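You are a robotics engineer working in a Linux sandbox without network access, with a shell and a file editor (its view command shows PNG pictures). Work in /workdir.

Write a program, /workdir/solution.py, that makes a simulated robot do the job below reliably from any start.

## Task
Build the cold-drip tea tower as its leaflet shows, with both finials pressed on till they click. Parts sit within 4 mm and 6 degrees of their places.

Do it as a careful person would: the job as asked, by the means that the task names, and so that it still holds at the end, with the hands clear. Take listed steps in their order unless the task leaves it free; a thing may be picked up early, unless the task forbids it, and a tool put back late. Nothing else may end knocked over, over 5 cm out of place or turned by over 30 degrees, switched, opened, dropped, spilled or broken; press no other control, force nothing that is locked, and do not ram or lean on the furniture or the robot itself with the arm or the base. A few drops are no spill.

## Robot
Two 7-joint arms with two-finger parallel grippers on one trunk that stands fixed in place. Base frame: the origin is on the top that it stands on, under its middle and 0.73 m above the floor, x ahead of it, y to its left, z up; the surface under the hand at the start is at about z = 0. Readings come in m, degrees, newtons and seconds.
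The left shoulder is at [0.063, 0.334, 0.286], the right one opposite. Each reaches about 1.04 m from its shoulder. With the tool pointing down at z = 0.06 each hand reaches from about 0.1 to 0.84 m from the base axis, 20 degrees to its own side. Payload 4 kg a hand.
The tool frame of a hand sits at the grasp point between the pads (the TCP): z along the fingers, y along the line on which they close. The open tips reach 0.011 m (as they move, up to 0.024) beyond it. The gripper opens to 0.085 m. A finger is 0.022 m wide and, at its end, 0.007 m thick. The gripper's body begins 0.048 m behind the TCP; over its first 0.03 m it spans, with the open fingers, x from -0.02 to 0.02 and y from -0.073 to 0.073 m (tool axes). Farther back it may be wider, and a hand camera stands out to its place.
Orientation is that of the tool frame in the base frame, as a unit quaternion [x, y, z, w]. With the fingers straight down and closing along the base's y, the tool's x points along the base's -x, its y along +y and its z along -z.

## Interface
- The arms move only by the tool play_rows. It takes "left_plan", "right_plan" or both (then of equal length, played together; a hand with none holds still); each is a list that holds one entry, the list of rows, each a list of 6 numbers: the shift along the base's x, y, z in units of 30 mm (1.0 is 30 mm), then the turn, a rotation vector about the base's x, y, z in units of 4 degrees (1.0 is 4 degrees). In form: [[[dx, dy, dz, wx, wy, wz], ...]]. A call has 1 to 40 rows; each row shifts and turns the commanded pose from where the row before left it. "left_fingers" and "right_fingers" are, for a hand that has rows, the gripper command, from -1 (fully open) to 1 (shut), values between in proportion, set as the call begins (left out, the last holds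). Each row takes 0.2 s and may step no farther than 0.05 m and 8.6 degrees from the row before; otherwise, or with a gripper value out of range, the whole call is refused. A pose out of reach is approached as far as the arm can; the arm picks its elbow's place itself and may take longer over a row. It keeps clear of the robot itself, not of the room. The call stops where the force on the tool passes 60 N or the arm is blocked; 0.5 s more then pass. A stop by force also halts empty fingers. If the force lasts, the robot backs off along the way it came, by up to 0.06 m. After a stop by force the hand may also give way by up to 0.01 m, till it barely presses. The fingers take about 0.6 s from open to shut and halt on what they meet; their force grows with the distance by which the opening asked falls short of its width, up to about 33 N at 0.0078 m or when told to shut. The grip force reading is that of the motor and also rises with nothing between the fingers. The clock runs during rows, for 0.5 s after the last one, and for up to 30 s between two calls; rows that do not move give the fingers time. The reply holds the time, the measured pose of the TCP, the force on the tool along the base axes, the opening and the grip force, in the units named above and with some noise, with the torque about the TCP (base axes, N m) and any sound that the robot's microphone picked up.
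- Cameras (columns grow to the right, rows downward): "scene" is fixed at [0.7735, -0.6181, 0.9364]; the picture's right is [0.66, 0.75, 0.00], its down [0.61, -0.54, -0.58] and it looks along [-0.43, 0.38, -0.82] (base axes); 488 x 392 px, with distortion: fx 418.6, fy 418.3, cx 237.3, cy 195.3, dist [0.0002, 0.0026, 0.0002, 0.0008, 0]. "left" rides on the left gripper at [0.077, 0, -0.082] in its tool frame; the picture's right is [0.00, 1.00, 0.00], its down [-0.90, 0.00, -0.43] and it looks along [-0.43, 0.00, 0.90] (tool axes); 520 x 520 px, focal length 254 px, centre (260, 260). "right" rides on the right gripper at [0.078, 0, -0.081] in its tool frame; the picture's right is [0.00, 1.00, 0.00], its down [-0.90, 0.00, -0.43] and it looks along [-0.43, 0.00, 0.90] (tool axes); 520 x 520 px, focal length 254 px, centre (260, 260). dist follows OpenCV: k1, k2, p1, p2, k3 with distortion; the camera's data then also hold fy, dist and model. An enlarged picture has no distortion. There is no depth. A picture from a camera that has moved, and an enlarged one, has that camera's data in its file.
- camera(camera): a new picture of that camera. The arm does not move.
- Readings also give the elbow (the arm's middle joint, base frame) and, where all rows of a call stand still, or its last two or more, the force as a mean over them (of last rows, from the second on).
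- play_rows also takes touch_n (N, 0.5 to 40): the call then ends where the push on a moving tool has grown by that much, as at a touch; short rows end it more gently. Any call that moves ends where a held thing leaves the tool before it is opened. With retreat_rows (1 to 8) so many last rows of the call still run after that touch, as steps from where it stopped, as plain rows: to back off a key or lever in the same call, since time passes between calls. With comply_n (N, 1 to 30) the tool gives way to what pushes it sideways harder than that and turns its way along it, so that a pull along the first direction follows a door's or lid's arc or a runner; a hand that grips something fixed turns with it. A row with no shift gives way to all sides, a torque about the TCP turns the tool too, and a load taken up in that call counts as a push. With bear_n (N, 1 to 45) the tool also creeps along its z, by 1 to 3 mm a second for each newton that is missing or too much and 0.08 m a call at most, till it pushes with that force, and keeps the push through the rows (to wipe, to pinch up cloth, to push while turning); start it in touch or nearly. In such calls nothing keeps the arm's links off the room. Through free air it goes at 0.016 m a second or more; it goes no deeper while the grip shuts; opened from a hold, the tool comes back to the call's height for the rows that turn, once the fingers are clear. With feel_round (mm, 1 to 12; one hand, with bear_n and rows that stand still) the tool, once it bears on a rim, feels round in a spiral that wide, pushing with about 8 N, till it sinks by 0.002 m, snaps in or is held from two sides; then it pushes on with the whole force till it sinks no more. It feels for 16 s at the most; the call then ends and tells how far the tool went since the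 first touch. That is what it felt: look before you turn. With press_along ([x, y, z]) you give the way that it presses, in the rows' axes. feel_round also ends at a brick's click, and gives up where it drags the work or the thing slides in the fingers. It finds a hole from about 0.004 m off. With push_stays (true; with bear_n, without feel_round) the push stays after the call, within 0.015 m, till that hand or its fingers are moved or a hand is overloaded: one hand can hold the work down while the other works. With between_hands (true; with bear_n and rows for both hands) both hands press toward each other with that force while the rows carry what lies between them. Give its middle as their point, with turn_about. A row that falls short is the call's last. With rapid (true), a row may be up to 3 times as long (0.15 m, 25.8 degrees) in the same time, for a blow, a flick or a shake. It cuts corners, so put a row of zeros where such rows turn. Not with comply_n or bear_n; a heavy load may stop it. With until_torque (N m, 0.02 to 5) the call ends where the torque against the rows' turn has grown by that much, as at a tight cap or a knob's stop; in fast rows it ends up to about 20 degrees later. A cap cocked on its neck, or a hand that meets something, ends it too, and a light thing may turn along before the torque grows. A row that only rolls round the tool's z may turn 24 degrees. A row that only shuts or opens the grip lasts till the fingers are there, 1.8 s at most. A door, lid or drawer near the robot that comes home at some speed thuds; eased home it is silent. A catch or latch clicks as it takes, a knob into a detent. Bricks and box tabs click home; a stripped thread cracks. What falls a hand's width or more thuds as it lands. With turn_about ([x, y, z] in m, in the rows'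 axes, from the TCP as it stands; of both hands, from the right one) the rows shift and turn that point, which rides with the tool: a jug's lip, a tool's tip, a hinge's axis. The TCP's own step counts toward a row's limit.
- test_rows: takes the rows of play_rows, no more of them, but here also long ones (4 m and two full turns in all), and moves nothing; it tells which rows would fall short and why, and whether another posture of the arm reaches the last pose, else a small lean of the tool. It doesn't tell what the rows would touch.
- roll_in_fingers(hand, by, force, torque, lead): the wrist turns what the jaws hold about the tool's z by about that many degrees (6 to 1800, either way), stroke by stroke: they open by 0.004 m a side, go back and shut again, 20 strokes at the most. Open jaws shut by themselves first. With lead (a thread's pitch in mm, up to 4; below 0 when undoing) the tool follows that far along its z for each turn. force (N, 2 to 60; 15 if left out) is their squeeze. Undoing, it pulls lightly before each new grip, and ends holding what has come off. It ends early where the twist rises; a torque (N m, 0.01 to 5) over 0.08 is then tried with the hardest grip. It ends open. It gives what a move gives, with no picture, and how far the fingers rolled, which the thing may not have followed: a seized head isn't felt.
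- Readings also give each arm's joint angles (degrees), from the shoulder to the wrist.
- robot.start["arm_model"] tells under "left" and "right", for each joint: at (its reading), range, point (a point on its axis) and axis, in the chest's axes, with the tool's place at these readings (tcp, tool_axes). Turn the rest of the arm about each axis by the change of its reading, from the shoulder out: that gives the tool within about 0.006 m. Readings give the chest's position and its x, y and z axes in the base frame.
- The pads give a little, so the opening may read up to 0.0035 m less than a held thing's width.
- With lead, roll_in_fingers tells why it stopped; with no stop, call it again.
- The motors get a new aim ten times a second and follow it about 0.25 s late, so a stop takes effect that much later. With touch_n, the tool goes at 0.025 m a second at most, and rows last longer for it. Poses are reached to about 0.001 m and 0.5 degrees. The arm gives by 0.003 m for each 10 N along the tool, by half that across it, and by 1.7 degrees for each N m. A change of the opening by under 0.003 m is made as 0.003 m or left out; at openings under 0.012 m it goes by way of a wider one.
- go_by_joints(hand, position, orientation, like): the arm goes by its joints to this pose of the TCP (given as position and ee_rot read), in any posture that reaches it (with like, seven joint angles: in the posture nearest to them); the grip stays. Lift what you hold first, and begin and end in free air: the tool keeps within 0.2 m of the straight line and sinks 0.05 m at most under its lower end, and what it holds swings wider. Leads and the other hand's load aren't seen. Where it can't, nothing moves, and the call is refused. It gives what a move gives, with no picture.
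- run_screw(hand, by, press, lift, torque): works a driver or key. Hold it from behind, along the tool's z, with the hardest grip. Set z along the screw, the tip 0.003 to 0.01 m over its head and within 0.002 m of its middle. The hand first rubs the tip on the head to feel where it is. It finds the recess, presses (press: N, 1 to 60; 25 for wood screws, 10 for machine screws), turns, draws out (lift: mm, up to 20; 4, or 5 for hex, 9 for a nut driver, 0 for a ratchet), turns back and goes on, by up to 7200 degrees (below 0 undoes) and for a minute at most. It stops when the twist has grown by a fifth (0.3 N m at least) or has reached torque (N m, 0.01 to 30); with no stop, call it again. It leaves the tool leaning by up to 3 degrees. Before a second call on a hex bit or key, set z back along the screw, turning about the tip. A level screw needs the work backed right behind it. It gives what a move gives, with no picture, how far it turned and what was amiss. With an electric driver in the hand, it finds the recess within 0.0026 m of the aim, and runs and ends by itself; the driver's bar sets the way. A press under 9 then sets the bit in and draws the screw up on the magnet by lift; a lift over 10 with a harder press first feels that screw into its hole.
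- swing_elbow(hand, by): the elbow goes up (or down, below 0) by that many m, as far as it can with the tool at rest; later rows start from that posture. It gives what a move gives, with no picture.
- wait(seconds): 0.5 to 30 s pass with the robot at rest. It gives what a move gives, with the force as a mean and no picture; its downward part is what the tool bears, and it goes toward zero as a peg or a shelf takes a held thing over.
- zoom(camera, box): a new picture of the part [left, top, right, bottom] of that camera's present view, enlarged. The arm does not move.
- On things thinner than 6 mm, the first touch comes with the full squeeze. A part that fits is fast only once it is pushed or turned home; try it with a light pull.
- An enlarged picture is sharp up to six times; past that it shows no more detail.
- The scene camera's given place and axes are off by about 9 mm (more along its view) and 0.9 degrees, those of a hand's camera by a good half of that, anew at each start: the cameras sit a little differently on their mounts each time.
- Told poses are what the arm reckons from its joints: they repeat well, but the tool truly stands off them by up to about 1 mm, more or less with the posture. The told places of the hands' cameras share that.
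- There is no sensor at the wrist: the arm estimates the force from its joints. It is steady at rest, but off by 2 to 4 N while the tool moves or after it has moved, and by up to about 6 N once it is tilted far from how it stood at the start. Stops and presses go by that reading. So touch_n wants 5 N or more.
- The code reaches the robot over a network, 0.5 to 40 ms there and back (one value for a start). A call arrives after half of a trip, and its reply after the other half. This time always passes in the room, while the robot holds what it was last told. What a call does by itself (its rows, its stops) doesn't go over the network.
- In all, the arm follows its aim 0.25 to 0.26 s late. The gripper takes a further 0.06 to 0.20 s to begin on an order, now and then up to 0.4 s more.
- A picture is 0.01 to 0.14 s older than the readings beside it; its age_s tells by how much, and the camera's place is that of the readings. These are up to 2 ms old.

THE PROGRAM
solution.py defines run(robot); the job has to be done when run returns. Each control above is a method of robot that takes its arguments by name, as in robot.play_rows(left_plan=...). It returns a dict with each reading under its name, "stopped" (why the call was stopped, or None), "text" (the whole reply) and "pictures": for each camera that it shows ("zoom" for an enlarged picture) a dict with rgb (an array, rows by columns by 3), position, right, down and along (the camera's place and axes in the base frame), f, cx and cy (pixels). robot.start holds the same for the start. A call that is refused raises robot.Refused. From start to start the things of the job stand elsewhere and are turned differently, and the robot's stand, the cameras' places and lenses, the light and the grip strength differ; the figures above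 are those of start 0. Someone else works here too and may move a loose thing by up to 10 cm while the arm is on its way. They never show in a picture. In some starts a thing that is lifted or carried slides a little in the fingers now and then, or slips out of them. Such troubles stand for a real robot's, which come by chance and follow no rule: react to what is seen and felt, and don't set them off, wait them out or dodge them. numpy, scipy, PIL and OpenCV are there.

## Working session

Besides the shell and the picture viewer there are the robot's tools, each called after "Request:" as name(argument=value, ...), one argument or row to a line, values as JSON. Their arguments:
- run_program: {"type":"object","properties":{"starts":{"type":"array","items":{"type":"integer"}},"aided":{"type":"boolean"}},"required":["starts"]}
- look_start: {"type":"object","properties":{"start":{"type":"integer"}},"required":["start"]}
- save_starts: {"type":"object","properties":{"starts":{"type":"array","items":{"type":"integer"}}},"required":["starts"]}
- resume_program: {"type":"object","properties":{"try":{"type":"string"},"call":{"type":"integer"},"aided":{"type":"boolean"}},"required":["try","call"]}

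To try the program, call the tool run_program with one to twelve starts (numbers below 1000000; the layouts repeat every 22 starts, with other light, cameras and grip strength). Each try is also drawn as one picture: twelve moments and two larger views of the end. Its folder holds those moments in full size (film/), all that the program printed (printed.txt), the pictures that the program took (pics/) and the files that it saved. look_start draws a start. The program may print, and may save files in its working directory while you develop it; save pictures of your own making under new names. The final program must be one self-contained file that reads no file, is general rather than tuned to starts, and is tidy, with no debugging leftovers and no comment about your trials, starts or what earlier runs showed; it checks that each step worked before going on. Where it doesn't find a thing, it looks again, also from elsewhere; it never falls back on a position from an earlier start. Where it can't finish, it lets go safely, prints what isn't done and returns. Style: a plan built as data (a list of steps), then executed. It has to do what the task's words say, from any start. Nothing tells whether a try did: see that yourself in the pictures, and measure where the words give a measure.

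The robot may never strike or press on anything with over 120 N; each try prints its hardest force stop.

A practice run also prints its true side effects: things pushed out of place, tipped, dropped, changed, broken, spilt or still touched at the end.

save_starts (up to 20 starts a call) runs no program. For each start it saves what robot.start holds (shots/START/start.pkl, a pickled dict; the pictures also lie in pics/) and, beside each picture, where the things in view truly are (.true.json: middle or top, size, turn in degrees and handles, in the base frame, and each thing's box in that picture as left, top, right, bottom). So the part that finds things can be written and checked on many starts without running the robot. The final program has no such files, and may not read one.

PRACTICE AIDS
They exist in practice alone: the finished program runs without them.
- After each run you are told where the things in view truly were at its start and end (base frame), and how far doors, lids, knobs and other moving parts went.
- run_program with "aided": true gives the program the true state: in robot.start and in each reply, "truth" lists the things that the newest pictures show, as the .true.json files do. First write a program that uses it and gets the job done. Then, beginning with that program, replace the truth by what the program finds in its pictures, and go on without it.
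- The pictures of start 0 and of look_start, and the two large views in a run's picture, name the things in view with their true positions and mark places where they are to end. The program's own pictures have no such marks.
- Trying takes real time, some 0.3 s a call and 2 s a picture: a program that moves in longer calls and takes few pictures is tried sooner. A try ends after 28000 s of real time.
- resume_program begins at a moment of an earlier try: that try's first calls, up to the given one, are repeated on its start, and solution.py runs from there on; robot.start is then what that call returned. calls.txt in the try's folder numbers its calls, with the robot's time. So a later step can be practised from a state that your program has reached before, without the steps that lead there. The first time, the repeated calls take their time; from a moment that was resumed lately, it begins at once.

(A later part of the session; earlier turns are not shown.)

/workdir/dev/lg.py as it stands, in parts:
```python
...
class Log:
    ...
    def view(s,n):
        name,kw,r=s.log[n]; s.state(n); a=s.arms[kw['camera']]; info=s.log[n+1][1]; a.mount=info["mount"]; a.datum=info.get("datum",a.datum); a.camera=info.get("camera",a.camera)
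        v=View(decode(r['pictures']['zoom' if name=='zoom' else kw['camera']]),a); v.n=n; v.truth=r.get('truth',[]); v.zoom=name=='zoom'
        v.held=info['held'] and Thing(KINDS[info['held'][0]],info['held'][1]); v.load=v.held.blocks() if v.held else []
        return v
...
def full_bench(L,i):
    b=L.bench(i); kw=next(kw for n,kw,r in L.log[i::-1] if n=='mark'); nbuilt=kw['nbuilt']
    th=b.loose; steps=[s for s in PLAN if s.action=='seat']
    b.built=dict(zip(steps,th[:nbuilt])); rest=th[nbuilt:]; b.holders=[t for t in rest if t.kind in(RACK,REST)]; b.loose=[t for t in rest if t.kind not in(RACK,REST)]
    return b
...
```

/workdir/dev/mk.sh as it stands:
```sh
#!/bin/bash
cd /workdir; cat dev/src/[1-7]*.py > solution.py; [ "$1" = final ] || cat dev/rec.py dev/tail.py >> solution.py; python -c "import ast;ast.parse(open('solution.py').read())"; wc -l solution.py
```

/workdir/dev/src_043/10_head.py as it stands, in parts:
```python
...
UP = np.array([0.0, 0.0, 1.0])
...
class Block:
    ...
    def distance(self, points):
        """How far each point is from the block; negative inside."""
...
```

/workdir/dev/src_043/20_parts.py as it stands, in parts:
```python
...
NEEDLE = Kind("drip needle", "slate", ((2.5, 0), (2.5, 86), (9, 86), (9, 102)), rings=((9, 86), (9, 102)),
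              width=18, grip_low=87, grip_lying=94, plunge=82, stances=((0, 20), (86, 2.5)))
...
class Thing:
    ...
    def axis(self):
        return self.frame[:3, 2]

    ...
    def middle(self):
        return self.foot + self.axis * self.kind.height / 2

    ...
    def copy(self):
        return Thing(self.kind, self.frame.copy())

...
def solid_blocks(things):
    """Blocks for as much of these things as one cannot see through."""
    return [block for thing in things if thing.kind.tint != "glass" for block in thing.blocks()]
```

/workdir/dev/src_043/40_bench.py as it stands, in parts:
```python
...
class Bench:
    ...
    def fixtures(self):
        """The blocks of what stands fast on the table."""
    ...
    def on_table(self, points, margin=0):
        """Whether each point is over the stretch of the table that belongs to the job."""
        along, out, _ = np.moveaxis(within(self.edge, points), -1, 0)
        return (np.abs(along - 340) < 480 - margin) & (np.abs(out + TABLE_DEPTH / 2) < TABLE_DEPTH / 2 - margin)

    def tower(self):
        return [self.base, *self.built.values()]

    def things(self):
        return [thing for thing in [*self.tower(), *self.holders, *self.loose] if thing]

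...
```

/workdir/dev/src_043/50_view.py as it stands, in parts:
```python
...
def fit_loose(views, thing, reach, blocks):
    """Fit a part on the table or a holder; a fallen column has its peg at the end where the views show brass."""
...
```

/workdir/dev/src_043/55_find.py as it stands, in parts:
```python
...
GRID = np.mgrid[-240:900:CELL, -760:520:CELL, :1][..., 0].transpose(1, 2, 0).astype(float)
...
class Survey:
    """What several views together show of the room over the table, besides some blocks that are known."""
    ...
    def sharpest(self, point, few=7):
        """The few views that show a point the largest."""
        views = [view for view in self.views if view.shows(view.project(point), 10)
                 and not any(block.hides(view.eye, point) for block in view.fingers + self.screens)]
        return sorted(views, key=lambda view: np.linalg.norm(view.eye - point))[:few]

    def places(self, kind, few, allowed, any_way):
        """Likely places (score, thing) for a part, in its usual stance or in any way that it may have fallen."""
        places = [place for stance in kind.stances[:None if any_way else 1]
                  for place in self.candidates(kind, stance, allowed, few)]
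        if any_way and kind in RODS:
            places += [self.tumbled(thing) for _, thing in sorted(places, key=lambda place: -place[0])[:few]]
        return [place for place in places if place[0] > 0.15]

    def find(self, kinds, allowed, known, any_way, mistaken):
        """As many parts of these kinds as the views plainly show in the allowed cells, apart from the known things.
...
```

```bash
cd /workdir/dev; cat src/30_arm*; cat lg.py res.py drop_set.py
```

```text
# ---------------------------------------------------------------- arms: reach and clearance

FULL_OPENING = 85
MAST = [rod([0, 0, 0], [0, 0, 60], 52), box(np.eye(4), [0, 0, 75], (48, 32, 25)),
        box(np.eye(4), [-25, 0, 108], (100, 30, 22)), rod([0, 0, 100], [-230, 0, 1000], 26)]
# The edges of an open finger's pad that the hand's camera sees, in the tool frame.
PAD_LINES = (((11, 49.05, -25), (11, 49.05, 5)), ((11, 43.9, -25), (11, 43.9, 5)), ((-11, 42.5, -24), (-11, 42.5, 4)),
             ((11, 44.5, -26.4), (11, 49, -26.4)), ((-6, 42.5, 11), (6, 42.5, 11)), ((9.5, 44, 9.7), (9.5, 48.5, 9.7)))
# The ranges of the joints: with the elbow up, the third joint being zero, and with the elbow drifting aside.
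JOINT_LIMITS = np.array([[-165, 165], [-35, 100], [12, 141], [-150, 150], [12, 114], [-160, 160]])
DRIFT_LIMITS = ((-170, -60, -65, 8, -170, 8, -170), (170, 115, 65, 144, 170, 116, 170))
DRIFT = 28                        # of the third joint, beyond which the elbow is put up again
# The links as spheres: how far along from the elbow to the wrist or to the shoulder, and the radius.
FOREARM = np.array([(0, 92), (0.2, 70), (0.4, 60), (0.6, 60), (0.8, 60)])
UPPER_ARM = np.array([(0.15, 85), (0.3, 70), (0.45, 62), (0.6, 74), (0.72, 80)])
WRIST = np.array([(-26, 50), (26, 50)])       # along the axis of its bend


def finger_tip(opening):
    """How far the finger tips reach beyond the grasp point."""
    return np.sqrt(57.15 ** 2 - (36.8 - (FULL_OPENING - opening) / 2) ** 2) - 32.7


def hand_spheres(opening):
    """The hand as spheres (x, y, z, radius) in the tool frame."""
    tip, pad = finger_tip(opening), opening / 2
    finger = [(x, pad + 3, tip - 3, 3) for x in (-8, 0, 8)]
    finger += [(x, pad + 7, tip - back, 7) for x in (-5, 5) for back in (14, 24, 34)]
    finger += [(x, y, z, 13) for x in (-7, 7) for y, z in
               ((pad + 9, tip - 49), (pad + 20, tip - 56), (pad / 2 + 38, -68), (56, -86), (26, -63), (8, -61))]
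    finger += [(62, 27, -152, 27)]
    body = [(0, 0, z, 44) for z in range(-122, -320, -38)]
    body += [(0, 0, -92, 26), (-38, 0, -96, 20), (-38, 0, -116, 20), (85, 0, -100, 25), (55, 0, -118, 12)]
    return np.array(body + finger + [(x, -y, z, r) for x, y, z, r in finger], float)


def finger_blocks(tool, opening):
    """The fingers and the palm, as they stand in the way of the hand's camera."""
    tip, pad = finger_tip(opening), opening / 2
    blocks = [box(tool, [0, 0, -100], (38, 50, 37))]
    for side in (-1, 1):
        root, knuckle = np.array([0, side * 12.7, -84]), np.array([0, side * (pad + 7), tip - 51])
        link = rod(root, knuckle, 6.5)
        blocks += [box(tool, [0, side * (pad + 3.7), tip - 19], (11, 3.7, 19)),
                   box(tool, [0, side * (pad + 10), tip - 34], (13.5, 7, 25)),
                   box(tool, [0, side * (pad + 30), tip - 72], (15, 23, 30)),
                   Block(tool @ link.frame, (6.5, 20, link.half[2] + 6))]
    return blocks


def tool_axes(poses):
    """The tool's axes, as columns, at these hand poses."""
    ahead, tilt = level(poses[..., 3]), np.radians(poses[..., 4:5])
    x = ahead * np.cos(tilt) - UP * np.sin(tilt)
    z = -ahead * np.sin(tilt) - UP * np.cos(tilt)
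    return np.stack([x, np.cross(z, x), z], -1)


def tool_frame(pose):
    frame = np.eye(4)
    frame[:3, :3], frame[:3, 3] = tool_axes(pose), pose[:3]
    return frame


def pose_of(frame):
    heading, along = heading_of(frame[:3, 1]) + 90, frame[:3, 2]
    return np.array([*frame[:3, 3], heading, np.degrees(np.arctan2(-along @ level(heading), -along[2]))])


def pose_with(point_in_tool, point, heading, tilt):
    """The hand pose that brings a point of the tool frame to a point of the room."""
    pose = np.array([0, 0, 0, heading, tilt], float)
    pose[:3] = point - tool_axes(pose) @ point_in_tool
    return pose


def straight(start, goal, stride):
    """The poses, a row apart, that lead straight from one pose to another."""
    change = goal - start
    change[3] = wrap(change[3])
    rows = int(max(np.linalg.norm(change[:3]) / stride, np.linalg.norm(change[3:]) / 7)) + 1
    return start + change * np.arange(1, rows + 1)[:, None] / rows


def shifted(poses, shift):
    return poses + np.append(shift, [0, 0])


def raised(poses, height):
    return shifted(poses, UP * height)


def grip_of(pose, thing):
    """A part's frame in the tool frame, once the pads have squared it up and have it midway between them."""
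    grip, sideways = np.linalg.inv(tool_frame(pose)) @ thing.frame, np.array([0.0, 1.0, 0.0])
    by_ends = abs(grip[1, 2]) > 0.7
    height = thing.kind.pinched_at(by_ends)
    pinch = placed(grip, UP * height) * [1, 0, 1]
    y, z = np.copysign(1, grip[1, 1]) * sideways, unit(grip[:3, 2] * [1, 0, 1])
    if by_ends:
        y, z = UP, np.copysign(1, grip[1, 2]) * sideways
    grip[:3] = np.column_stack([np.cross(y, z), y, z, pinch - height * z])
    return grip


def least_gap(points, radii, blocks, skip):
    """The least gap, up to 60, between the blocks and each set of spheres; a few of them tell which sets are near."""
    gap = np.full(len(points), 60.0)
    for block in blocks:
        near = block.distance(points[:, ::skip]).min(1) < 150
        if near.any():
            gap[near] = np.minimum(gap[near], (block.distance(points[near]) - radii).min(1))
    return gap


def hand_gap(poses, hand, blocks):
    """The least gap between the blocks and the spheres of a hand, per pose."""
    return least_gap(poses[:, None, :3] + hand[:, :3] @ tool_axes(poses).transpose(0, 2, 1), hand[:, 3], blocks, 4)


class Arm:
    """One arm: its geometry, where it stands and what it holds."""

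    def __init__(self, name, start):
        self.name = name
        model = start["arm_model"][name]
        points = 1000 * (np.array(model["point"] + [model["tcp"]]) + start["chest position"])
        self.start_points, self.start_axes, self.start_joints = points, np.array(model["axis"]), model["at"]
        self.start_turn = np.transpose(model["tool_axes"])
        self.shoulder = np.array([points[0, 0], points[0, 1], points[1, 2]])
        self.pedestal = [rod(self.shoulder * [1, 1, 0], self.shoulder + UP * 50, 58),
                         rod(self.shoulder - UP * 110, self.shoulder + UP * 65, 85)]
        self.upper, self.fore, self.hand = np.linalg.norm(points[[3, 5, 7]] - points[[1, 3, 5]], axis=1)
        self.sense = -np.sign(model["axis"][0][2])    # the right arm is the left one's mirror image
        self.mount = np.eye(4)                        # how the camera truly sits, against what is told
        self.datum = np.eye(4)                        # brings the camera's told place into line with the tool's
        self.held = None
        self.grip = None                              # the held part's frame in the tool frame
        self.span = None                              # the opening at which that part is held
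        self.source = None                            # the pose in which it was gripped
        self.holds_true = False                       # whether that grip is good enough to seat it
        self.barred = []                              # poses that have not worked out during this step
        self.read(start)
        self.aim = self.frame                         # where the tool was last told to go
        self.camera = np.linalg.inv(self.frame) @ View(start["pictures"][name], self).told
        self.focal = start["pictures"][name]["f"]

    def read(self, reply):
        self.frame = np.eye(4)
        self.frame[:3, :3] = Rotation.from_quat(reply[self.name + "_ee_rot"]).as_matrix()
        self.frame[:3, 3] = 1000 * np.array(reply[self.name + "_position"])
        self.opening = 1000 * reply[self.name + "_opening"]
        self.force = np.array(reply[self.name + "_wrist_force"])
        self.joints = np.array(reply[self.name + "_joint angles"], float)
        if self.held:
            self.held.frame = self.frame @ self.grip

    def take(self, thing):
        """Let a part ride with the tool."""
        self.held, self.grip, self.span = thing, grip_of(self.pose, thing), self.opening
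        self.source, self.holds_true = self.pose, thing.grips_true
        thing.frame = self.frame @ self.grip

    @property
    def pose(self):
        return pose_of(self.frame)

    def posture(self, poses):
        """Joint angles (the third is left out: it is zero), elbow and wrist, elbow up."""
        axes = tool_axes(poses)
        wrist = poses[..., :3] - self.hand * axes[..., 2]
        reach = wrist - self.shoulder
        bearing, out = heading_of(reach), np.hypot(reach[..., 0], reach[..., 1])
        cosine = (out ** 2 + reach[..., 2] ** 2 - self.upper ** 2 - self.fore ** 2) / (2 * self.upper * self.fore)
        bend = np.arccos(np.clip(cosine, -1, 1))
        lift = np.arctan2(out, reach[..., 2]) - np.arctan2(self.fore * np.sin(bend),
                                                           self.upper + self.fore * np.cos(bend))
        ahead = level(bearing)
        elbow = self.shoulder + self.upper * (ahead * np.sin(lift)[..., None] + UP * np.cos(lift)[..., None])
        along, side = unit(wrist - elbow), np.cross(UP, ahead)
        turn = np.stack([np.cross(side, along), side, along], -2) @ axes
        angles = np.degrees([lift, bend, np.arctan2(turn[..., 1, 2], turn[..., 0, 2]),
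                             np.arccos(np.clip(turn[..., 2, 2], -1, 1)),
                             np.arctan2(-turn[..., 2, 1], turn[..., 2, 0])])
        return np.stack([-bearing, *angles], -1), elbow, wrist

    def joint_angles(self, pose):
        angles = self.posture(pose)[0]
        return np.insert(angles * [self.sense, 1, 1, self.sense, 1, self.sense], 2, 0)

    def joint_room(self, poses):
        """How far the tightest joint stays from its limit."""
        angles = self.posture(poses)[0]
        return np.minimum(angles - JOINT_LIMITS[:, 0], JOINT_LIMITS[:, 1] - angles).min(-1)

    def chain(self, joints):
        """At these joint angles: a point on each joint's axis and the grasp point, the axes, and the tool's axes."""
        points, axes, turn = self.start_points.copy(), self.start_axes.copy(), self.start_turn
        for i, angle in enumerate(np.radians(joints - self.start_joints)):
            swing = cv2.Rodrigues(axes[i] * angle)[0]
            points[i + 1:] = points[i] + (points[i + 1:] - points[i]) @ swing.T
            axes[i + 1:], turn = axes[i + 1:] @ swing.T, swing @ turn
        return points, axes, turn

    def follow(self, poses):
        """Joint angles and elbow along these poses, taken with the least joint motion, till the posture turns odd."""
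        joints, track = self.joints, []
        low, high = np.minimum(DRIFT_LIMITS[0], joints - 3), np.maximum(DRIFT_LIMITS[1], joints + 3)
        points, axes, turn = self.chain(joints)
        for pose in poses:
            jacobian = np.vstack([np.cross(axes, points[7] - points[:7]).T / 1000, axes.T])
            wanted = np.append((pose[:3] - points[7]) / 1000, cv2.Rodrigues(tool_axes(pose) @ turn.T)[0])
            joints = joints + np.degrees(jacobian.T @ np.linalg.solve(jacobian @ jacobian.T + 1e-5 * np.eye(6), wanted))
            if track and ((joints < low) | (joints > high)).any():
                break
            points, axes, turn = self.chain(joints)
            track.append((joints, points[3]))
        return map(np.array, zip(*track))

    def most_drift(self, joints, pose, blocks):
        """How far the elbow may drift aside at a pose: only a little if that brings the links near to something."""
        aside, up = self.link_gap(np.array([pose, pose]), blocks, [self.chain(joints)[0][3], self.posture(pose)[1]])
        return DRIFT if aside > up - 10 else 8

    def can_unfold(self, joints, pose, hand, blocks):
        """Whether there is room to go from these joint angles to the elbow-up posture, while the hand strays."""
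        chains = [self.chain(between) for between in np.linspace(joints, self.joint_angles(pose), 7)]
        poses = np.array([pose_of(np.column_stack([turn, points[7]])) for points, _, turn in chains])
        elbows = np.array([points[3] for points, _, _ in chains])
        stray = np.linalg.norm(poses[:, :3] - poses[0, :3], axis=1).max()
        return (self.joint_room(pose) > 0 and self.links_pass(poses, blocks, elbows)
                and hand_gap(poses, hand, blocks).min() > min(20 + stray, 50))

    def can_swing(self, joints, pose, blocks):
        """Whether the elbow stands well aside at these joint angles, and has room to swing up with the hand at rest."""
        elbows = np.linspace(self.chain(joints)[0][3], self.posture(pose)[1], 7)
        return np.linalg.norm(elbows[-1] - elbows[0]) > 55 and self.links_pass(np.tile(pose, (7, 1)), blocks, elbows)

    def links_pass(self, poses, blocks, elbows):
        """Whether the links stay clear of the blocks along these poses, or at least come no nearer than at first."""
        gaps = self.link_gap(poses, blocks, elbows)
        return gaps.min() > min(0, gaps[0] - 1)

    def laden(self, opening):
        """The hand and what it holds, as spheres in the tool frame."""
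        load = placed(self.grip, surface_points(self.held.kind)) if self.held else np.zeros((0, 3))
        return np.vstack([hand_spheres(opening), np.column_stack([load, np.zeros(len(load))])])

    def link_gap(self, poses, blocks, elbow=None):
        """The least gap between the blocks and the arm's links, per pose; the elbow is up unless it is given."""
        _, elbow_up, wrist = self.posture(poses)
        elbow = elbow_up if elbow is None else elbow
        bend = unit(np.cross(wrist - elbow, tool_axes(poses)[..., 2]))
        points = [elbow + (wrist - elbow) * t for t in FOREARM[:, 0]] + [wrist + bend * side for side in WRIST[:, 0]]
        points += [elbow + (self.shoulder - elbow) * t for t in UPPER_ARM[:, 0]]
        blocks = [block for block in blocks if block not in self.pedestal]
        return least_gap(np.stack(points, 1), np.vstack([FOREARM, WRIST, UPPER_ARM])[:, 1], blocks, 1)

    def blocks(self, pose):
        """This arm at a pose, as an obstacle for the other one."""
        _, elbow, wrist = self.posture(pose)
        frame = tool_frame(pose)
        return [rod(self.shoulder, elbow + 60 * unit(elbow - self.shoulder), 90),
                rod(elbow, wrist + 50 * unit(wrist - elbow), 90),
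                rod(placed(frame, [25, 0, 50]), placed(frame, [25, 0, -350]), 115)]

    def polar(self, pose):
        """A pose as distance and bearing from the shoulder, z, heading against the bearing, and tilt."""
        out = pose[:2] - self.shoulder[:2]
        return np.array([np.hypot(*out), heading_of(out), pose[2], wrap(pose[3] - heading_of(out)), pose[4]])

    def from_polar(self, polar):
        polar = np.asarray(polar, float)
        place = self.shoulder[:2] + polar[..., :1] * level(polar[..., 1])[..., :2]
        return np.concatenate([place, polar[..., 2:3], polar[..., 1:2] + polar[..., 3:4], polar[..., 4:]], -1)

    def sweep(self, corners):
        """Poses, a row apart, along arcs about the shoulder through these polar corners, with a pause at each."""
        legs = []
        for a, b in itertools.pairwise(corners):
            d = b - a
            length = np.linalg.norm([d[0], np.radians(d[1]) * max(a[0], b[0]), d[2]])
            rows = max(length / 36, np.hypot(d[1] + d[3], d[4]) / 7.5, abs(d[1]) / 7.5)
            legs += [np.linspace(a, b, int(np.ceil(rows)) + 1)] * bool(rows > 0.001)
        return self.from_polar(np.vstack(legs or corners))
from ov import *
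KINDS={k.name:k for k in [BASE,FLASK,WALNUT,SHELF,BREW,BASKET,BRASS,FINIAL,WATER,LID,NEEDLE,RACK,REST,LEAFLET]}
def read(run):
    return pickle.load(open(glob.glob(f'/workdir/runs/{run}/log.pkl')[0],'rb'))
class Log:
    def __init__(s,run):
        s.run=run; s.st,s.log=read(run); s.arms={h:Arm(h,s.st) for h in ('left','right')}
    def state(s,i):
        """arms as after entry i"""
        for n,kw,r in s.log[i::-1]:
            if isinstance(r,dict) and 'left_position' in r:
                for a in s.arms.values(): a.held=None; a.read(r)
                return r
    def bench(s,i):
        s.state(i); b=Bench(list(s.arms.values()))
        for n,kw,r in s.log[i::-1]:
            if n=='mark':
                b.edge=kw['edge']; b.leaflet=None if kw['leaflet'] is None else Thing(LEAFLET,kw['leaflet'])
                th=[Thing(KINDS[k],f) for k,f in kw['things']]; b.base=th[0] if th else None; b.loose=th[1:]
                for h,m in kw['mounts'].items(): s.arms[h].mount=m
                break
        return b
    def view(s,n):
        name,kw,r=s.log[n]; s.state(n); a=s.arms[kw['camera']]; info=s.log[n+1][1]; a.mount=info["mount"]; a.datum=info.get("datum",a.datum); a.camera=info.get("camera",a.camera)
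        v=View(decode(r['pictures']['zoom' if name=='zoom' else kw['camera']]),a); v.n=n; v.truth=r.get('truth',[]); v.zoom=name=='zoom'
        v.held=info['held'] and Thing(KINDS[info['held'][0]],info['held'][1]); v.load=v.held.blocks() if v.held else []
        return v
    def show(s,a=0,b=None):
        for i,(n,kw,r) in list(enumerate(s.log))[a:b]:
            if n=='view': continue
            if n=='mark': print(i,'##',kw['name'],kw['arg'])
            elif n=='setback': print(i,'!!',kw)
            elif n=='fit':
                d=np.linalg.inv(kw['before'][0])@kw['after'][0]
                print(i,'   fit',kw['who'],kw['kinds'][0],len(kw['kinds']),'q %.2f'%kw['q'],(kw['after'][0]-kw['before'][0])[:3,3].round(1),vec(d)[3:].round(1))
            elif isinstance(r,str): print(i,n,'REFUSED',r[:200])
            elif n in('camera','zoom'): print(i,n,kw['camera'],kw.get('box',''))
            else:
                h=kw.get('hand') or ('left' if 'left_plan' in kw else 'right'); s.state(i); A=s.arms[h]
                opt={k:v for k,v in kw.items() if not k.endswith('plan') and k not in('position','orientation','like','hand')}
                ex=[l for l in r['text'].split('\n') if any(w in l for w in('reach','heard','felt','sank','went','meet'))]
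                print(i,n[:4],h[0],len(kw.get(h+'_plan',[[]])[0]),{k[-7:]:np.round(v,2).tolist() for k,v in opt.items()} or '','t%.0f'%r['time'],A.pose.round(1),'o%.1f'%A.opening,'f',A.force.round(0),'q3 %.0f'%A.joints[2],(r['stopped'] or '')[:50],[e[:260] for e in ex] or '')
def full_bench(L,i):
    b=L.bench(i); kw=next(kw for n,kw,r in L.log[i::-1] if n=='mark'); nbuilt=kw['nbuilt']
    th=b.loose; steps=[s for s in PLAN if s.action=='seat']
    b.built=dict(zip(steps,th[:nbuilt])); rest=th[nbuilt:]; b.holders=[t for t in rest if t.kind in(RACK,REST)]; b.loose=[t for t in rest if t.kind not in(RACK,REST)]
    return b
def marks(L,name,arg=''): return [i for i,(n,kw,r) in enumerate(L.log) if n=='mark' and kw['name']==name and arg in kw['arg']]
if __name__=='__main__':
    L=Log(sys.argv[1]); L.show(*[int(x) for x in sys.argv[2:]])
"""res.py RUN ENTRY [hookfile]: build a solution that goes on from the mark at this log entry; prints the call number."""
from lg import *
import base64,subprocess
run,at=sys.argv[1],int(sys.argv[2]); L=Log(run); n,kw,_=L.log[at]; assert n=='mark'
cams={}
for i,(m,k,r) in enumerate(L.log[:at]):
    if m=='view': cams[L.log[i-1][1]['camera']]=(k['datum'],k['camera'])
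st={k:v for k,v in L.st.items()}
st['pictures']={h:{**p,'rgb':np.zeros((2,2,3),np.uint8)} for h,p in st['pictures'].items()}
pressed=sum('heard: snap' in r['text'] for _,_,r in L.log[:at] if isinstance(r,dict))
blob=base64.b64encode(pickle.dumps((st,kw,cams,pressed))).decode()
calls=sum(m not in('mark','view','fit','setback') for m,_,_ in L.log[:at])
subprocess.run(['./mk.sh'])
open('/workdir/solution.py','a').write(f'''
import base64
_st,_kw,_cams,_pressed=_pk.loads(base64.b64decode("{blob}"))
def _run(robot):
    now=robot.start; robot.start=_st
    B=Builder(robot); b=B.bench
    if 'left_position' not in now: now=robot.wait(seconds=0.5)
    for a in B.rig.arms:
        a.read(now); a.aim=a.frame; a.mount=_kw['mounts'][a.name]; a.datum,a.camera=_cams[a.name]
    K={{k.name:k for k in [BASE,FLASK,WALNUT,SHELF,BREW,BASKET,BRASS,FINIAL,WATER,LID,NEEDLE,RACK,REST]}}
    th=[Thing(K[k],f) for k,f in _kw['things']]; nb=_kw['nbuilt']
    b.edge=_kw['edge']; b.leaflet=Thing(LEAFLET,_kw['leaflet']); b.base=th[0]
    seats=[s for s in PLAN if s.action=='seat']
    b.built=dict(zip(seats,th[1:1+nb])); b.holders=[t for t in th[1+nb:] if t.kind in(RACK,REST)]; b.loose=[t for t in th[1+nb:] if t.kind not in(RACK,REST)]
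    B.pressed=[s for s in PLAN if s.action=='press'][:_pressed]; B.rig.snaps=_pressed
    _go(B,[s for s in PLAN if s not in b.built and s not in B.pressed])
def _go(B,plan):
    print('left',[str(s) for s in B.carry_out(plan[:2])]); B.stand_back()
'''+(open(sys.argv[3]).read() if len(sys.argv)>3 else ''))
print('call',calls,[r['time'] for _,_,r in L.log[:at] if isinstance(r,dict) and 'time' in r][-1])
from lg import *
from t17 import survey_views
TN={'flask':'drip flask','shelf':'tower shelf','brew glass':'short brew glass','leaf basket':'leaf basket','finial':'tower finial','water glass':'tall water glass','lid':'tank lid','walnut column':'walnut column','brass column':'brass column','drip needle':'drip needle'}
def cases(g):
    for run in sorted(glob.glob('/workdir/runs/'+g+'/log.pkl')):
        run=run.split('/')[-2]; L=Log(run)
        for i in marks(L,'drop'):
            kw=L.log[i][1]; kind=KINDS[kw['arg']]; j=next((j for j in range(i,len(L.log)) if L.log[j][0]=='dropped'),None)
            if j is None: continue
            b=full_bench(L,i); vs=[]
            for n in L.log[j][1]['views']:
                v=L.view(n); v.arm.datum=L.log[n+1][1]['datum']; v.arm.camera=L.log[n+1][1]['camera']; vs.append(v)
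            T={}
            for v in vs:
                for t in v.truth:
                    if t['name']==TN[kind.name]:
                        c=np.array(t['centre'])*1000
                        k=next((k for k in T if np.linalg.norm(np.array(k)-c)<15),tuple(c)); T.setdefault(k,[]).append(t)
            yield run,i,kind,kw['near'],b,vs,T
```

```bash
cd /workdir/dev; ls ../runs | tail -14; cat t44.py; cat ov.py | head -60; python lg.py 043*285* 1455 1500 | grep -v "   fit" | cut -c1-200
```

```text
041_start256
042_start263
043_start266
043_start269
043_start270
043_start272
043_start278
043_start280
043_start281
043_start283
043_start285
043_start299
043_start300
043_start307
# t44.py RUN n... : pictures n with the beliefs drawn
from lg import *
L=Log(sys.argv[1]); ims=[]
for n in map(int,sys.argv[2:]):
    v=L.view(n); im=np.ascontiguousarray(np.clip(v.rgb[:,:,::-1]*1.25,0,255).astype(np.uint8)); k=480/im.shape[0]; im=cv2.resize(im,(480,480),interpolation=cv2.INTER_CUBIC)
    for j in range(n+2,len(L.log)):
        if L.log[j][0]!='fit': break
        last=L.log[j][1]
    else: last=None
    if L.log[n+2][0]=='fit' and not v.held:
        for kn,f in zip(last['kinds'],last['after']): draw_thing(v,im,Thing(KINDS[kn],f),k=k)
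    if v.held: draw_thing(v,im,v.held,k=k,col=(0,0,255))
    cv2.putText(im,str(n),(5,20),0,0.7,(255,255,255),2); ims.append(im)
sheet(ims,3)
import sys,glob,pickle,json,time; sys.path.insert(0,'/workdir/dev')
from layouts import *
def corners(b):
    if b.round: P=np.vstack([circle(b.half[0],z,count=32) for z in (-b.half[2],b.half[2])])
    else: P=np.array(list(itertools.product(*[(-h,h) for h in b.half])))
    return placed(b.frame,P)
def draw_blocks(v,im,blocks,col=(0,255,0),k=1):
    for b in blocks:
        P=corners(b); P=P[within(v.frame,P)[:,2]>3]
        if len(P)<3: continue
        uv=np.clip((v.project(P)+0.5)*k-0.5,-3000,3000)
        cv2.polylines(im,[cv2.convexHull((uv*16).astype(np.int32))],True,col,1,cv2.LINE_AA,4)
def old_view(name,st,mount):
    d=pickle.load(open(name+'.pkl','rb')); h='left' if 'left_position' in d['tool'] else 'right'
    a=Arm(h,st); a.read(d['tool']); a.mount=mount; d['rgb']=cv2.imread(name+'.png')[:,:,::-1]; v=View(d,a); v.truth=d['truth']; return v
def sheet(ims,c,fn='/workdir/dev/a.png'):
    ims=list(ims)
    while len(ims)%c: ims.append(ims[0]*0)
    cv2.imwrite(fn,np.vstack([np.hstack(ims[i:i+c]) for i in range(0,len(ims),c)]))
ALL=dict(NAMES); ALL.update({'column rack':RACK,'shelf rest':REST})
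def decode(p): return {**p,'rgb':cv2.imdecode(p['rgb'],1)}
def true_things(T):
    out=[]
    for t in T:
        if t['name'] in ALL:
            k=ALL[t['name']]; c=np.array(t['centre'])*1000.
            f=frame_at(c,t['yaw']+180,t['tilt']) if t['tilt']>30 else frame_at(c,t['yaw'])
            f[:3,3]=c-f[:3,2]*k.height/2
            if k in (RACK,REST): f[2,3]=0
            th=Thing(k,f)
            if not any(o.kind is k and np.linalg.norm(o.foot-th.foot)<8 for o in out): out.append(th)
    return out
def load(run):
    st,log=pickle.load(open(glob.glob(f'/workdir/runs/{run}/log.pkl')[0],'rb'))
    arms={h:Arm(h,st) for h in ('left','right')}; views=[]; T=list(st.get('truth',[])); phase='survey'
    for name,kw,r in log:
        if name=='calib': phase='calib'
        if not isinstance(r,dict): continue
        for a in arms.values():
            if a.name+'_position' in r: a.read(r)
        T+=r.get('truth',[])
        if name in ('camera','zoom') and kw['camera']!='scene':
            v=View(decode(r['pictures']['zoom' if name=='zoom' else kw['camera']]),arms[kw['camera']]); v.phase=phase; v.zoom=name=='zoom'; views.append(v)
    return st,arms,views,true_things(T),T
def vec(f): return np.r_[f[:3,3],Rotation.from_matrix(f[:3,:3]).as_rotvec(degrees=True)]
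def draw_thing(v,im,thing,blocks=[],col=(0,255,0),k=1,off=(0,0)):
    P,_=visible_outline(thing,v.eye,blocks+v.fingers)
    for u in (v.project(P)+0.5)*k-0.5-off:
        if abs(u).max()<5000: cv2.circle(im,tuple((u*16).astype(int).tolist()),12,col,-1,cv2.LINE_AA,4)
def crop(v,thing,S=380,blocks=[],col=(0,255,0),pad=1.25,gain=1.3,others=[]):
    P=placed(thing.frame,surface_points(thing.kind)); u=np.clip(v.project(P),0,520); c=(u.min(0)+u.max(0))/2; w=max((u.max(0)-u.min(0)).max()*pad,10); k=S/w; off=(c+0.5)*k-0.5-S/2
    im=cv2.warpAffine(v.rgb[:,:,::-1].astype("u1"),np.array([[k,0,0.5*k-0.5-off[0]],[0,k,0.5*k-0.5-off[1]]]),(S,S),flags=cv2.INTER_CUBIC)
    im=np.clip(im*float(gain),0,255).astype('u1').copy()
    if col: draw_thing(v,im,thing,blocks,col,k,off)
    for o,c2 in others: draw_thing(v,im,o,blocks,c2,k,off)
    return im
np.set_printoptions(suppress=True,precision=2,linewidth=200)
1455 play r 1  t971 [541.4 218.5 134.3  45.1 -15. ] o36.4 f [ 1. -1.  2.] q3 -8  
1456 play r 1 {'fingers': 1.0} t972 [541.4 218.5 134.4  45.1 -15. ] o17.9 f [ 1. -1.  2.] q3 -8  
1457 play r 7  t974 [540.9 218.  194.6  45.1 -14.9] o17.9 f [ 0. -0.  2.] q3 -9  
1458 ## line_up 
1459 play r 11  t976 [404.6 236.5 375.5  61.2 -15.1] o0.0 f [0. 1. 2.] q3 -13 stopped in row 8 (right hand): the held thing left ['heard: thud']
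1460 wait r 0 {'seconds': 1} t978 [404.5 236.4 375.4  61.1 -15. ] o0.0 f [0. 2. 2.] q3 -13  
1461 !! {'text': 'the drip needle is not where it was', 'where': ['seat', '<genexpr>', 'offer', 'line_up', 'overlook', 'go', 'arrive', 'check_hold']}
1462 ## recover the drip needle is not where it was
1463 ## search 
1464 play r 21 {'fingers': -1.0} t983 [464.1 187.3 252.6 -41.1  30. ] o85.2 f [ 0. -1.  1.] q3 -2  
1465 camera right 
1467 play r 21 {'fingers': -1.0} t988 [334.1 120.4 282.   58.6 -14.9] o85.2 f [-1.  0.  2.] q3 -7  
1468 camera right 
1470 play r 5 {'fingers': -1.0} t990 [399.2 179.1 278.5  83.7   0.1] o85.2 f [ 2. -0.  2.] q3 -10  
1471 camera right 
1473 play r 8 {'fingers': -1.0} t992 [447.  194.4 258.3 133.6  -0.2] o85.2 f [ 2. -1.  2.] q3 -18  
1474 camera right 
1491 ## seat panel 8: seat the drip needle
1492 ## shift 
1493 ## pick 
1494 play r 17  t1004 [ 428.9 -238.8  429.6   13.7   -0.2] o85.2 f [ 3. -2.  2.] q3 5  
1495 play l 12 {'fingers': 0.15} t1007 [369.7 486.2 159.   90.3  37.9] o35.6 f [ 1.  1. -1.] q3 -3  
1496 zoom left [188, 86, 337, 235]
```

```bash
cd /workdir/dev; python t44.py 043_start285 1465 1468 1471 1474; cat layouts.py | head -30
```

```text
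import json,pickle,glob,numpy as np,time
src=''.join(open(f).read() for f in sorted(glob.glob('/workdir/dev/'+__import__('os').environ.get('SRC','src')+'/[1-7]*.py')))
exec(compile(src,'src','exec'))
NAMES={'tower base':BASE,'drip flask':FLASK,'walnut column':WALNUT,'brass column':BRASS,'tower shelf':SHELF,'short brew glass':BREW,'leaf basket':BASKET,'tall water glass':WATER,'tank lid':LID,'drip needle':NEEDLE,'tower finial':FINIAL}
def thing_of(t):
    k=NAMES[t['name']]; c=np.array(t['centre'])*1000.
    f=frame_at(c,t['yaw']+180,t['tilt']) if t['tilt']>30 else frame_at(c,t['yaw'])
    f[:3,3]=c-f[:3,2]*k.height/2
    return Thing(k,f)
def truth_of(s):
    th={}
    for c in ['scene','left','right']:
        for t in json.load(open(f'/workdir/shots/{s}/pics/000_{c}.true.json'))['things']:
            th[(t['name'],tuple(t['centre']))]=t
    return list(th.values())
def holders_of(loose):
    n=[t for t in loose if t.kind is NEEDLE][0]; cols=[t for t in loose if t.kind in (WALNUT,BRASS)]
    h=heading_of(n.frame[:3,0]); c=n.foot*[1,1,0]-level(h)*73
    sh=[t for t in loose if t.kind is SHELF]
    return [Thing(RACK,frame_at(c,h)),Thing(REST,frame_at((sh[0].foot+sh[1].foot)/2*[1,1,0],heading_of(sh[0].frame[:3,0])))]
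def bench_of(s):
    st=pickle.load(open(f'/workdir/shots/{s}/start.pkl','rb')); b=Bench([Arm('left',st),Arm('right',st)])
    T=truth_of(s); th=[thing_of(t) for t in T if t['name'] in NAMES]
    b.base=[t for t in th if t.kind is BASE][0]; b.loose=[t for t in th if t.kind is not BASE]; b.holders=holders_of(b.loose)
    a=0 if b.holders[0].foot[1]>0 else -45
    b.edge=frame_at(level(a+90)*390,a)
    for t in T:
        if t['name']=='leaflet':
            h=t['yaw']+90; b.leaflet=frame_at(np.array(t['centre'])*[1000,1000,0]-level(h)*96.5,h)
    return b
```

View /workdir/dev/a.png

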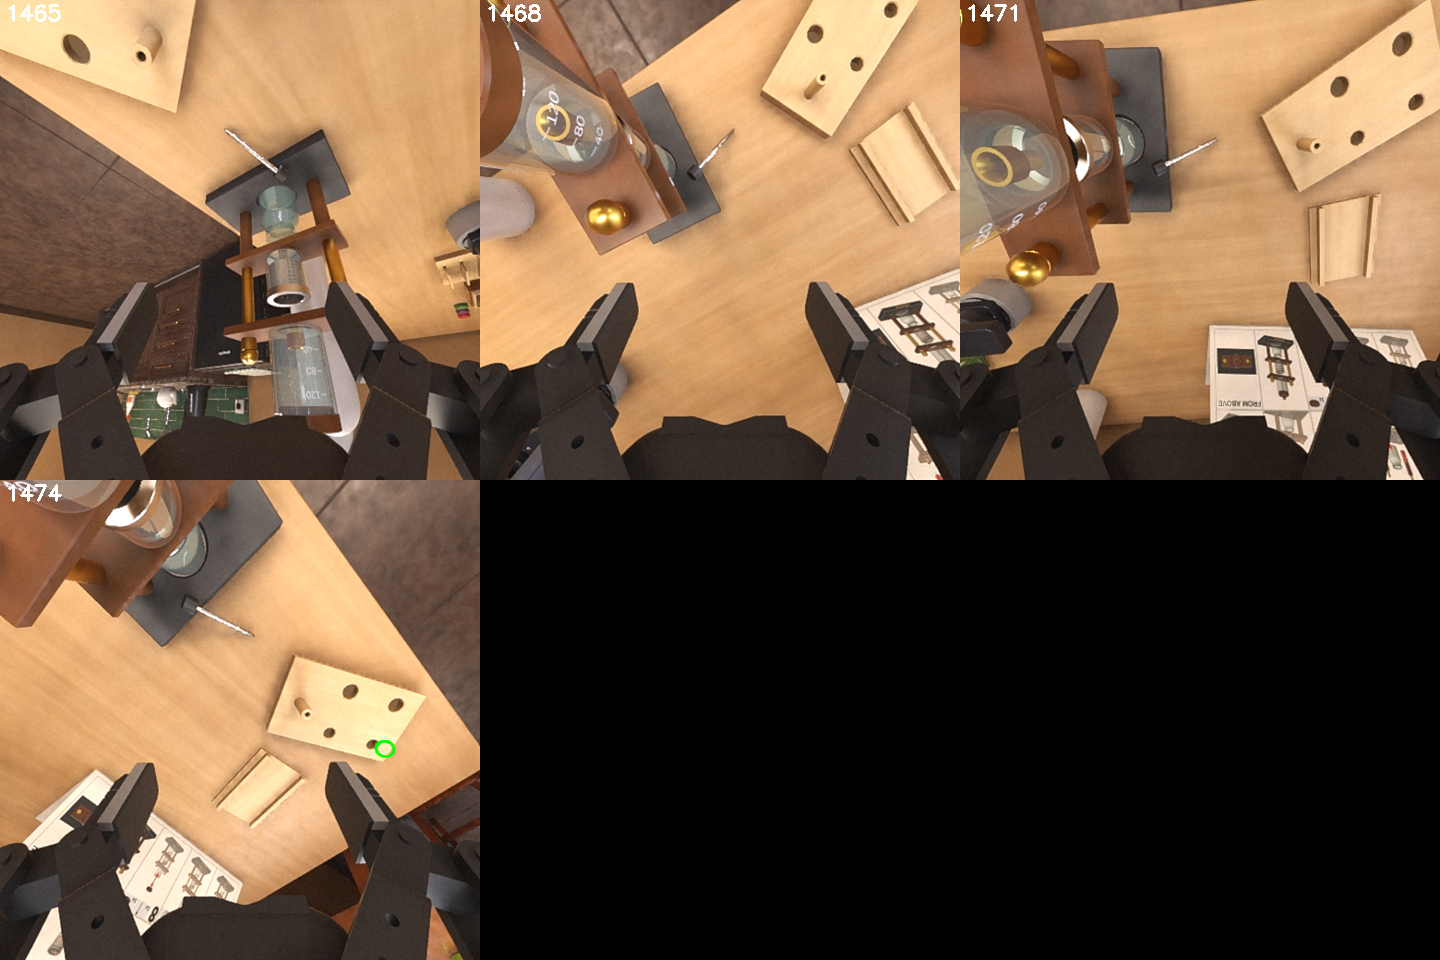

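```bash
cd /workdir/dev; cat > t70.py <<'EOF'
from lg import *
L=Log('043_start285'); b=full_bench(L,1463); vs=[L.view(n) for n in (1465,1468,1471,1474)]
blocks = b.fixtures() + [block for thing in b.tower() + b.loose for block in thing.blocks()]
allowed = b.on_table(GRID) & np.all([block.distance(GRID + UP * 10) > 4 for block in blocks], axis=0)
screens=b.fixtures()+solid_blocks(b.things())
S=Survey(vs,blocks,screens)
t=time.time()
for score,th in S.places(NEEDLE,4,allowed,True):
    m=th.middle.copy(); a=th.axis.copy()
    q=fit_loose(S.sharpest(th.middle),th,8,screens)
    print('%.2f'%score,m.round(),a.round(2),'-> q %.2f'%q,th.middle.round(),th.axis.round(2),th.tumbled)
print(time.time()-t)
print([(t.kind.name,t.middle.round(),t.axis.round(2)) for t in S.find([NEEDLE],allowed,b.things(),True,[])])
EOF
python t70.py; grep -l drop_set *.py; cat t6[0-9].py | grep -n "cases(" | head
```

```text
0.19 [ 94.  84. 100.] [0.91 0.01 0.41] -> q 0.48 [ 88.  82. 103.] [0.92 0.12 0.37] True
0.29 [378. 431.   3.] [ 0.04 -1.    0.05] -> q 0.63 [370. 432.  16.] [-0.    0.99 -0.15] True
0.24 [655. 254.  52.] [ 0.61 -0.01 -0.8 ] -> q 0.45 [656. 261.  67.] [-0.67 -0.05  0.74] True
2.844378709793091
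[('drip needle', array([370., 432.,  16.]), array([-0.  ,  0.99, -0.15]))]
t36.py
t38.py
t43.py
t53.py
t54.py
t55.py
```

```bash
cd /workdir/dev; cat t55.py; echo ------; cat t54.py; echo -----; cat t53.py; ls ../runs | cut -c1-3 | uniq -c | tr '\n' ' '; cat drop2_tail.py drop_tail.py
```

```text
# fit_held again on every logged picture that it was given: quality by kind, with the truth where there is one
from lg import *
from drop_set import TN
import collections
Q=collections.defaultdict(list)
for run in sorted(sum((glob.glob('/workdir/runs/'+g+'/log.pkl') for g in sys.argv[1:]),[])):
    run=run.split('/')[-2]; L=Log(run); log=L.log
    for i,(n,kw,r) in enumerate(log):
        if n=='view' and kw['held'] and i+1<len(log) and log[i+1][0]=='fit' and log[i+1][1]['who']=='fit_held':
            v=L.view(kw['n']); a=v.arm; a.held=v.held; a.grip=np.linalg.inv(a.frame)@v.held.frame; m0=v.held.middle
            q=fit_held(v,a); h=a.held; T=[t for t in v.truth if t['name']==TN[h.kind.name]]
            t=min(T,key=lambda t:np.linalg.norm(np.array(t['centre'])*1000-h.middle)) if T else None
            Q[h.kind.name].append((round(q,2),run[:3]+run[9:],kw['n'],'moved %.0f'%np.linalg.norm(h.middle-m0),t and 'err %.0f t%d'%(np.linalg.norm(np.array(t['centre'])*1000-h.middle),t['tilt'])))
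pickle.dump(dict(Q),open('q_%s.pkl'%sys.argv[1][:3],'wb'))
------
# all slides: the truth of a held part against the grip as taken, in the tool frame
from lg import *
from drop_set import TN
for run in sorted(sum((glob.glob('/workdir/runs/'+g+'/log.pkl') for g in sys.argv[1:]),[])):
    run=run.split('/')[-2]; st,log=read(run); first=None; said=False; last=None
    for i,(n,kw,r) in enumerate(log):
        if n=='mark' and kw['name']=='pick': first=None; said=False
        if n=='mark' and kw['name']=='lower': said=True
        if isinstance(r,dict) and 'left_position' in r: last=r
        if n=='view' and kw['held'] and not said:
            h=log[kw['n']][1]['camera']; rep=log[kw['n']][2]
            if not rep.get('truth'): continue
            F=np.eye(4); F[:3,:3]=Rotation.from_quat(last[h+'_ee_rot']).as_matrix(); F[:3,3]=1000*np.array(last[h+'_position'])
            th=Thing(KINDS[kw['held'][0]],kw['held'][1]); T=[t for t in rep['truth'] if t['name']==TN[th.kind.name]]
            if not T: continue
            t=min(T,key=lambda t:np.linalg.norm(np.array(t['centre'])*1000-th.middle)); d=np.array(t['centre'])*1000-th.middle
            if (np.linalg.norm(d)>3.2 or t['tilt']>3) and np.linalg.norm(d)<80:
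                print(run[:3],run[9:],kw['n'],'%-13s'%th.kind.name,'tool d',(d@F[:3,:3]).round(1),'dz %.1f'%d[2],'tilt',t['tilt'],'hand tilt %.0f'%pose_of(F)[4],'o %.1f'%(last[h+'_opening']*1000)); said=True
-----
# t53.py RUN from to: belief of the held part and of the support against the truth at each picture
from lg import *
from drop_set import TN
L=Log(sys.argv[1]); a,b=map(int,sys.argv[2:4])
for i,(n,kw,r) in list(enumerate(L.log))[a:b]:
    if n=='view' and kw['held']:
        v=L.view(kw['n']); h=v.held; T=[t for t in v.truth if t['name']==TN[h.kind.name]]
        if T:
            t=min(T,key=lambda t:np.linalg.norm(np.array(t['centre'])*1000-h.middle))
            print(kw['n'],'held',h.middle.round(1),'lean %.0f'%h.lean,'true',(np.array(t['centre'])*1000),'tilt',t['tilt'],'yaw',t['yaw'],'o %.1f'%v.arm.opening)
      1 002       1 004       1 005       1 006       1 007       1 008       1 009       1 010       1 011       3 012       2 013       1 014      11 015       2 016       2 017       6 018       2 019      12 020       6 021       6 022       6 023       6 024       4 025       4 026       6 027       4 028       6 029       3 030       2 031       8 032       8 033      12 034       1 035       1 036      12 037       1 038       1 039       1 040       1 041       1 042      12 043 
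# ---- dev only: let parts fall once at the end of the first lift
_pick0 = Builder.pick; _DROPPED = []
def _pick(self, arm, thing, grasp):
    ok = _pick0(self, arm, thing, grasp); n = len(self.bench.built)
    if ok and n not in _DROPPED:
        _DROPPED.append(n); rng = np.random.default_rng(n + int(abs(self.bench.base.foot[0]) * 10))
        self.slide(arm, shifted(pose_of(arm.aim), [*rng.normal(0, 1.0, 2), 0]))
        self.rig.fingers(arm, min(arm.opening + 7, 85)); self.rig.call('wait', seconds=1); self.rig.fingers(arm, 0)
        print('dropped', thing.kind.name); self.check_hold(arm)
    return ok
Builder.pick = _pick

# ---- dev only: drop every part once and keep the search views
def _drops(self, plan):
    bench, rng = self.bench, np.random.default_rng(int(abs(self.bench.base.foot[0])*10))
    order = [s for s in plan if s.action == 'seat']
    order.sort(key=lambda s: s.kind in (WALNUT, BRASS, NEEDLE))
    for step in order:
        try:
            things = [t for t in bench.loose if t.kind is step.kind and not hasattr(t, 'dropped')]
            if not things: continue
            thing = things[0]
            for _ in range(3):
                hs = holds(bench, thing)
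                if not hs: break
                _, arm, grasp = hs[0]
                if self.pick(arm, thing, grasp): break
            if not any(a.held for a in bench.arms): continue
            thing.dropped = True
            self.slide(arm, shifted(pose_of(arm.aim), [*rng.normal(0, 3, 2), rng.uniform(0, 10)]))
            near = thing.middle
            _R.log.append(('mark', dict(name='drop', arg=thing.kind.name, things=[(t.kind.name, t.frame.copy()) for t in bench.things()], nbuilt=0, held=[], edge=bench.edge, leaflet=bench.leaflet.frame, mounts={x.name: x.mount.copy() for x in bench.arms}, near=near), None))
            arm.held = None
            self.rig.fingers(arm, min(arm.opening + 8, 85)); self.rig.call('wait', seconds=1.5)
            self.rig.line(arm, raised(arm.pose, 70), stride=5, touch_n=15)
            views = list(self.visit(arm, [(near * [1, 1, 0], *wish) for wish in SEARCH_VIEWS], LOOSE_HEIGHT))
            T = [t for _, _, r in _R.log[-14:] if isinstance(r, dict) for t in r.get('truth', []) if t['name'].startswith(thing.kind.name.split()[0]) or thing.kind.name in t['name']]
            T.sort(key=lambda t: np.linalg.norm(np.array(t['centre'][:2]) * 1000 - near[:2]))
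            print(thing.kind.name, near.round(), T and (T[0]['name'], T[0]['centre'], T[0]['yaw'], T[0]['tilt']), len(views))
            _R.log.append(('dropped', dict(views=[v.n for v in views]), None))
            if T:
                c = np.array(T[0]['centre']) * 1000; stand_in = Thing(thing.kind, frame_at(c - UP * thing.kind.height / 2, T[0]['yaw'])); stand_in.dropped = True
                bench.holders.append(stand_in)
        except Setback as e:
            print(step, e)
            for a in bench.arms:
                if a.held: a.held = None; self.rig.fingers(a, 85)
                if a.pose[2] < 200: self.rig.line(a, raised(a.pose, 100), stride=5, touch_n=15)
    return []
Builder.carry_out = _drops
Builder.check_neighbours = lambda *a: None
```

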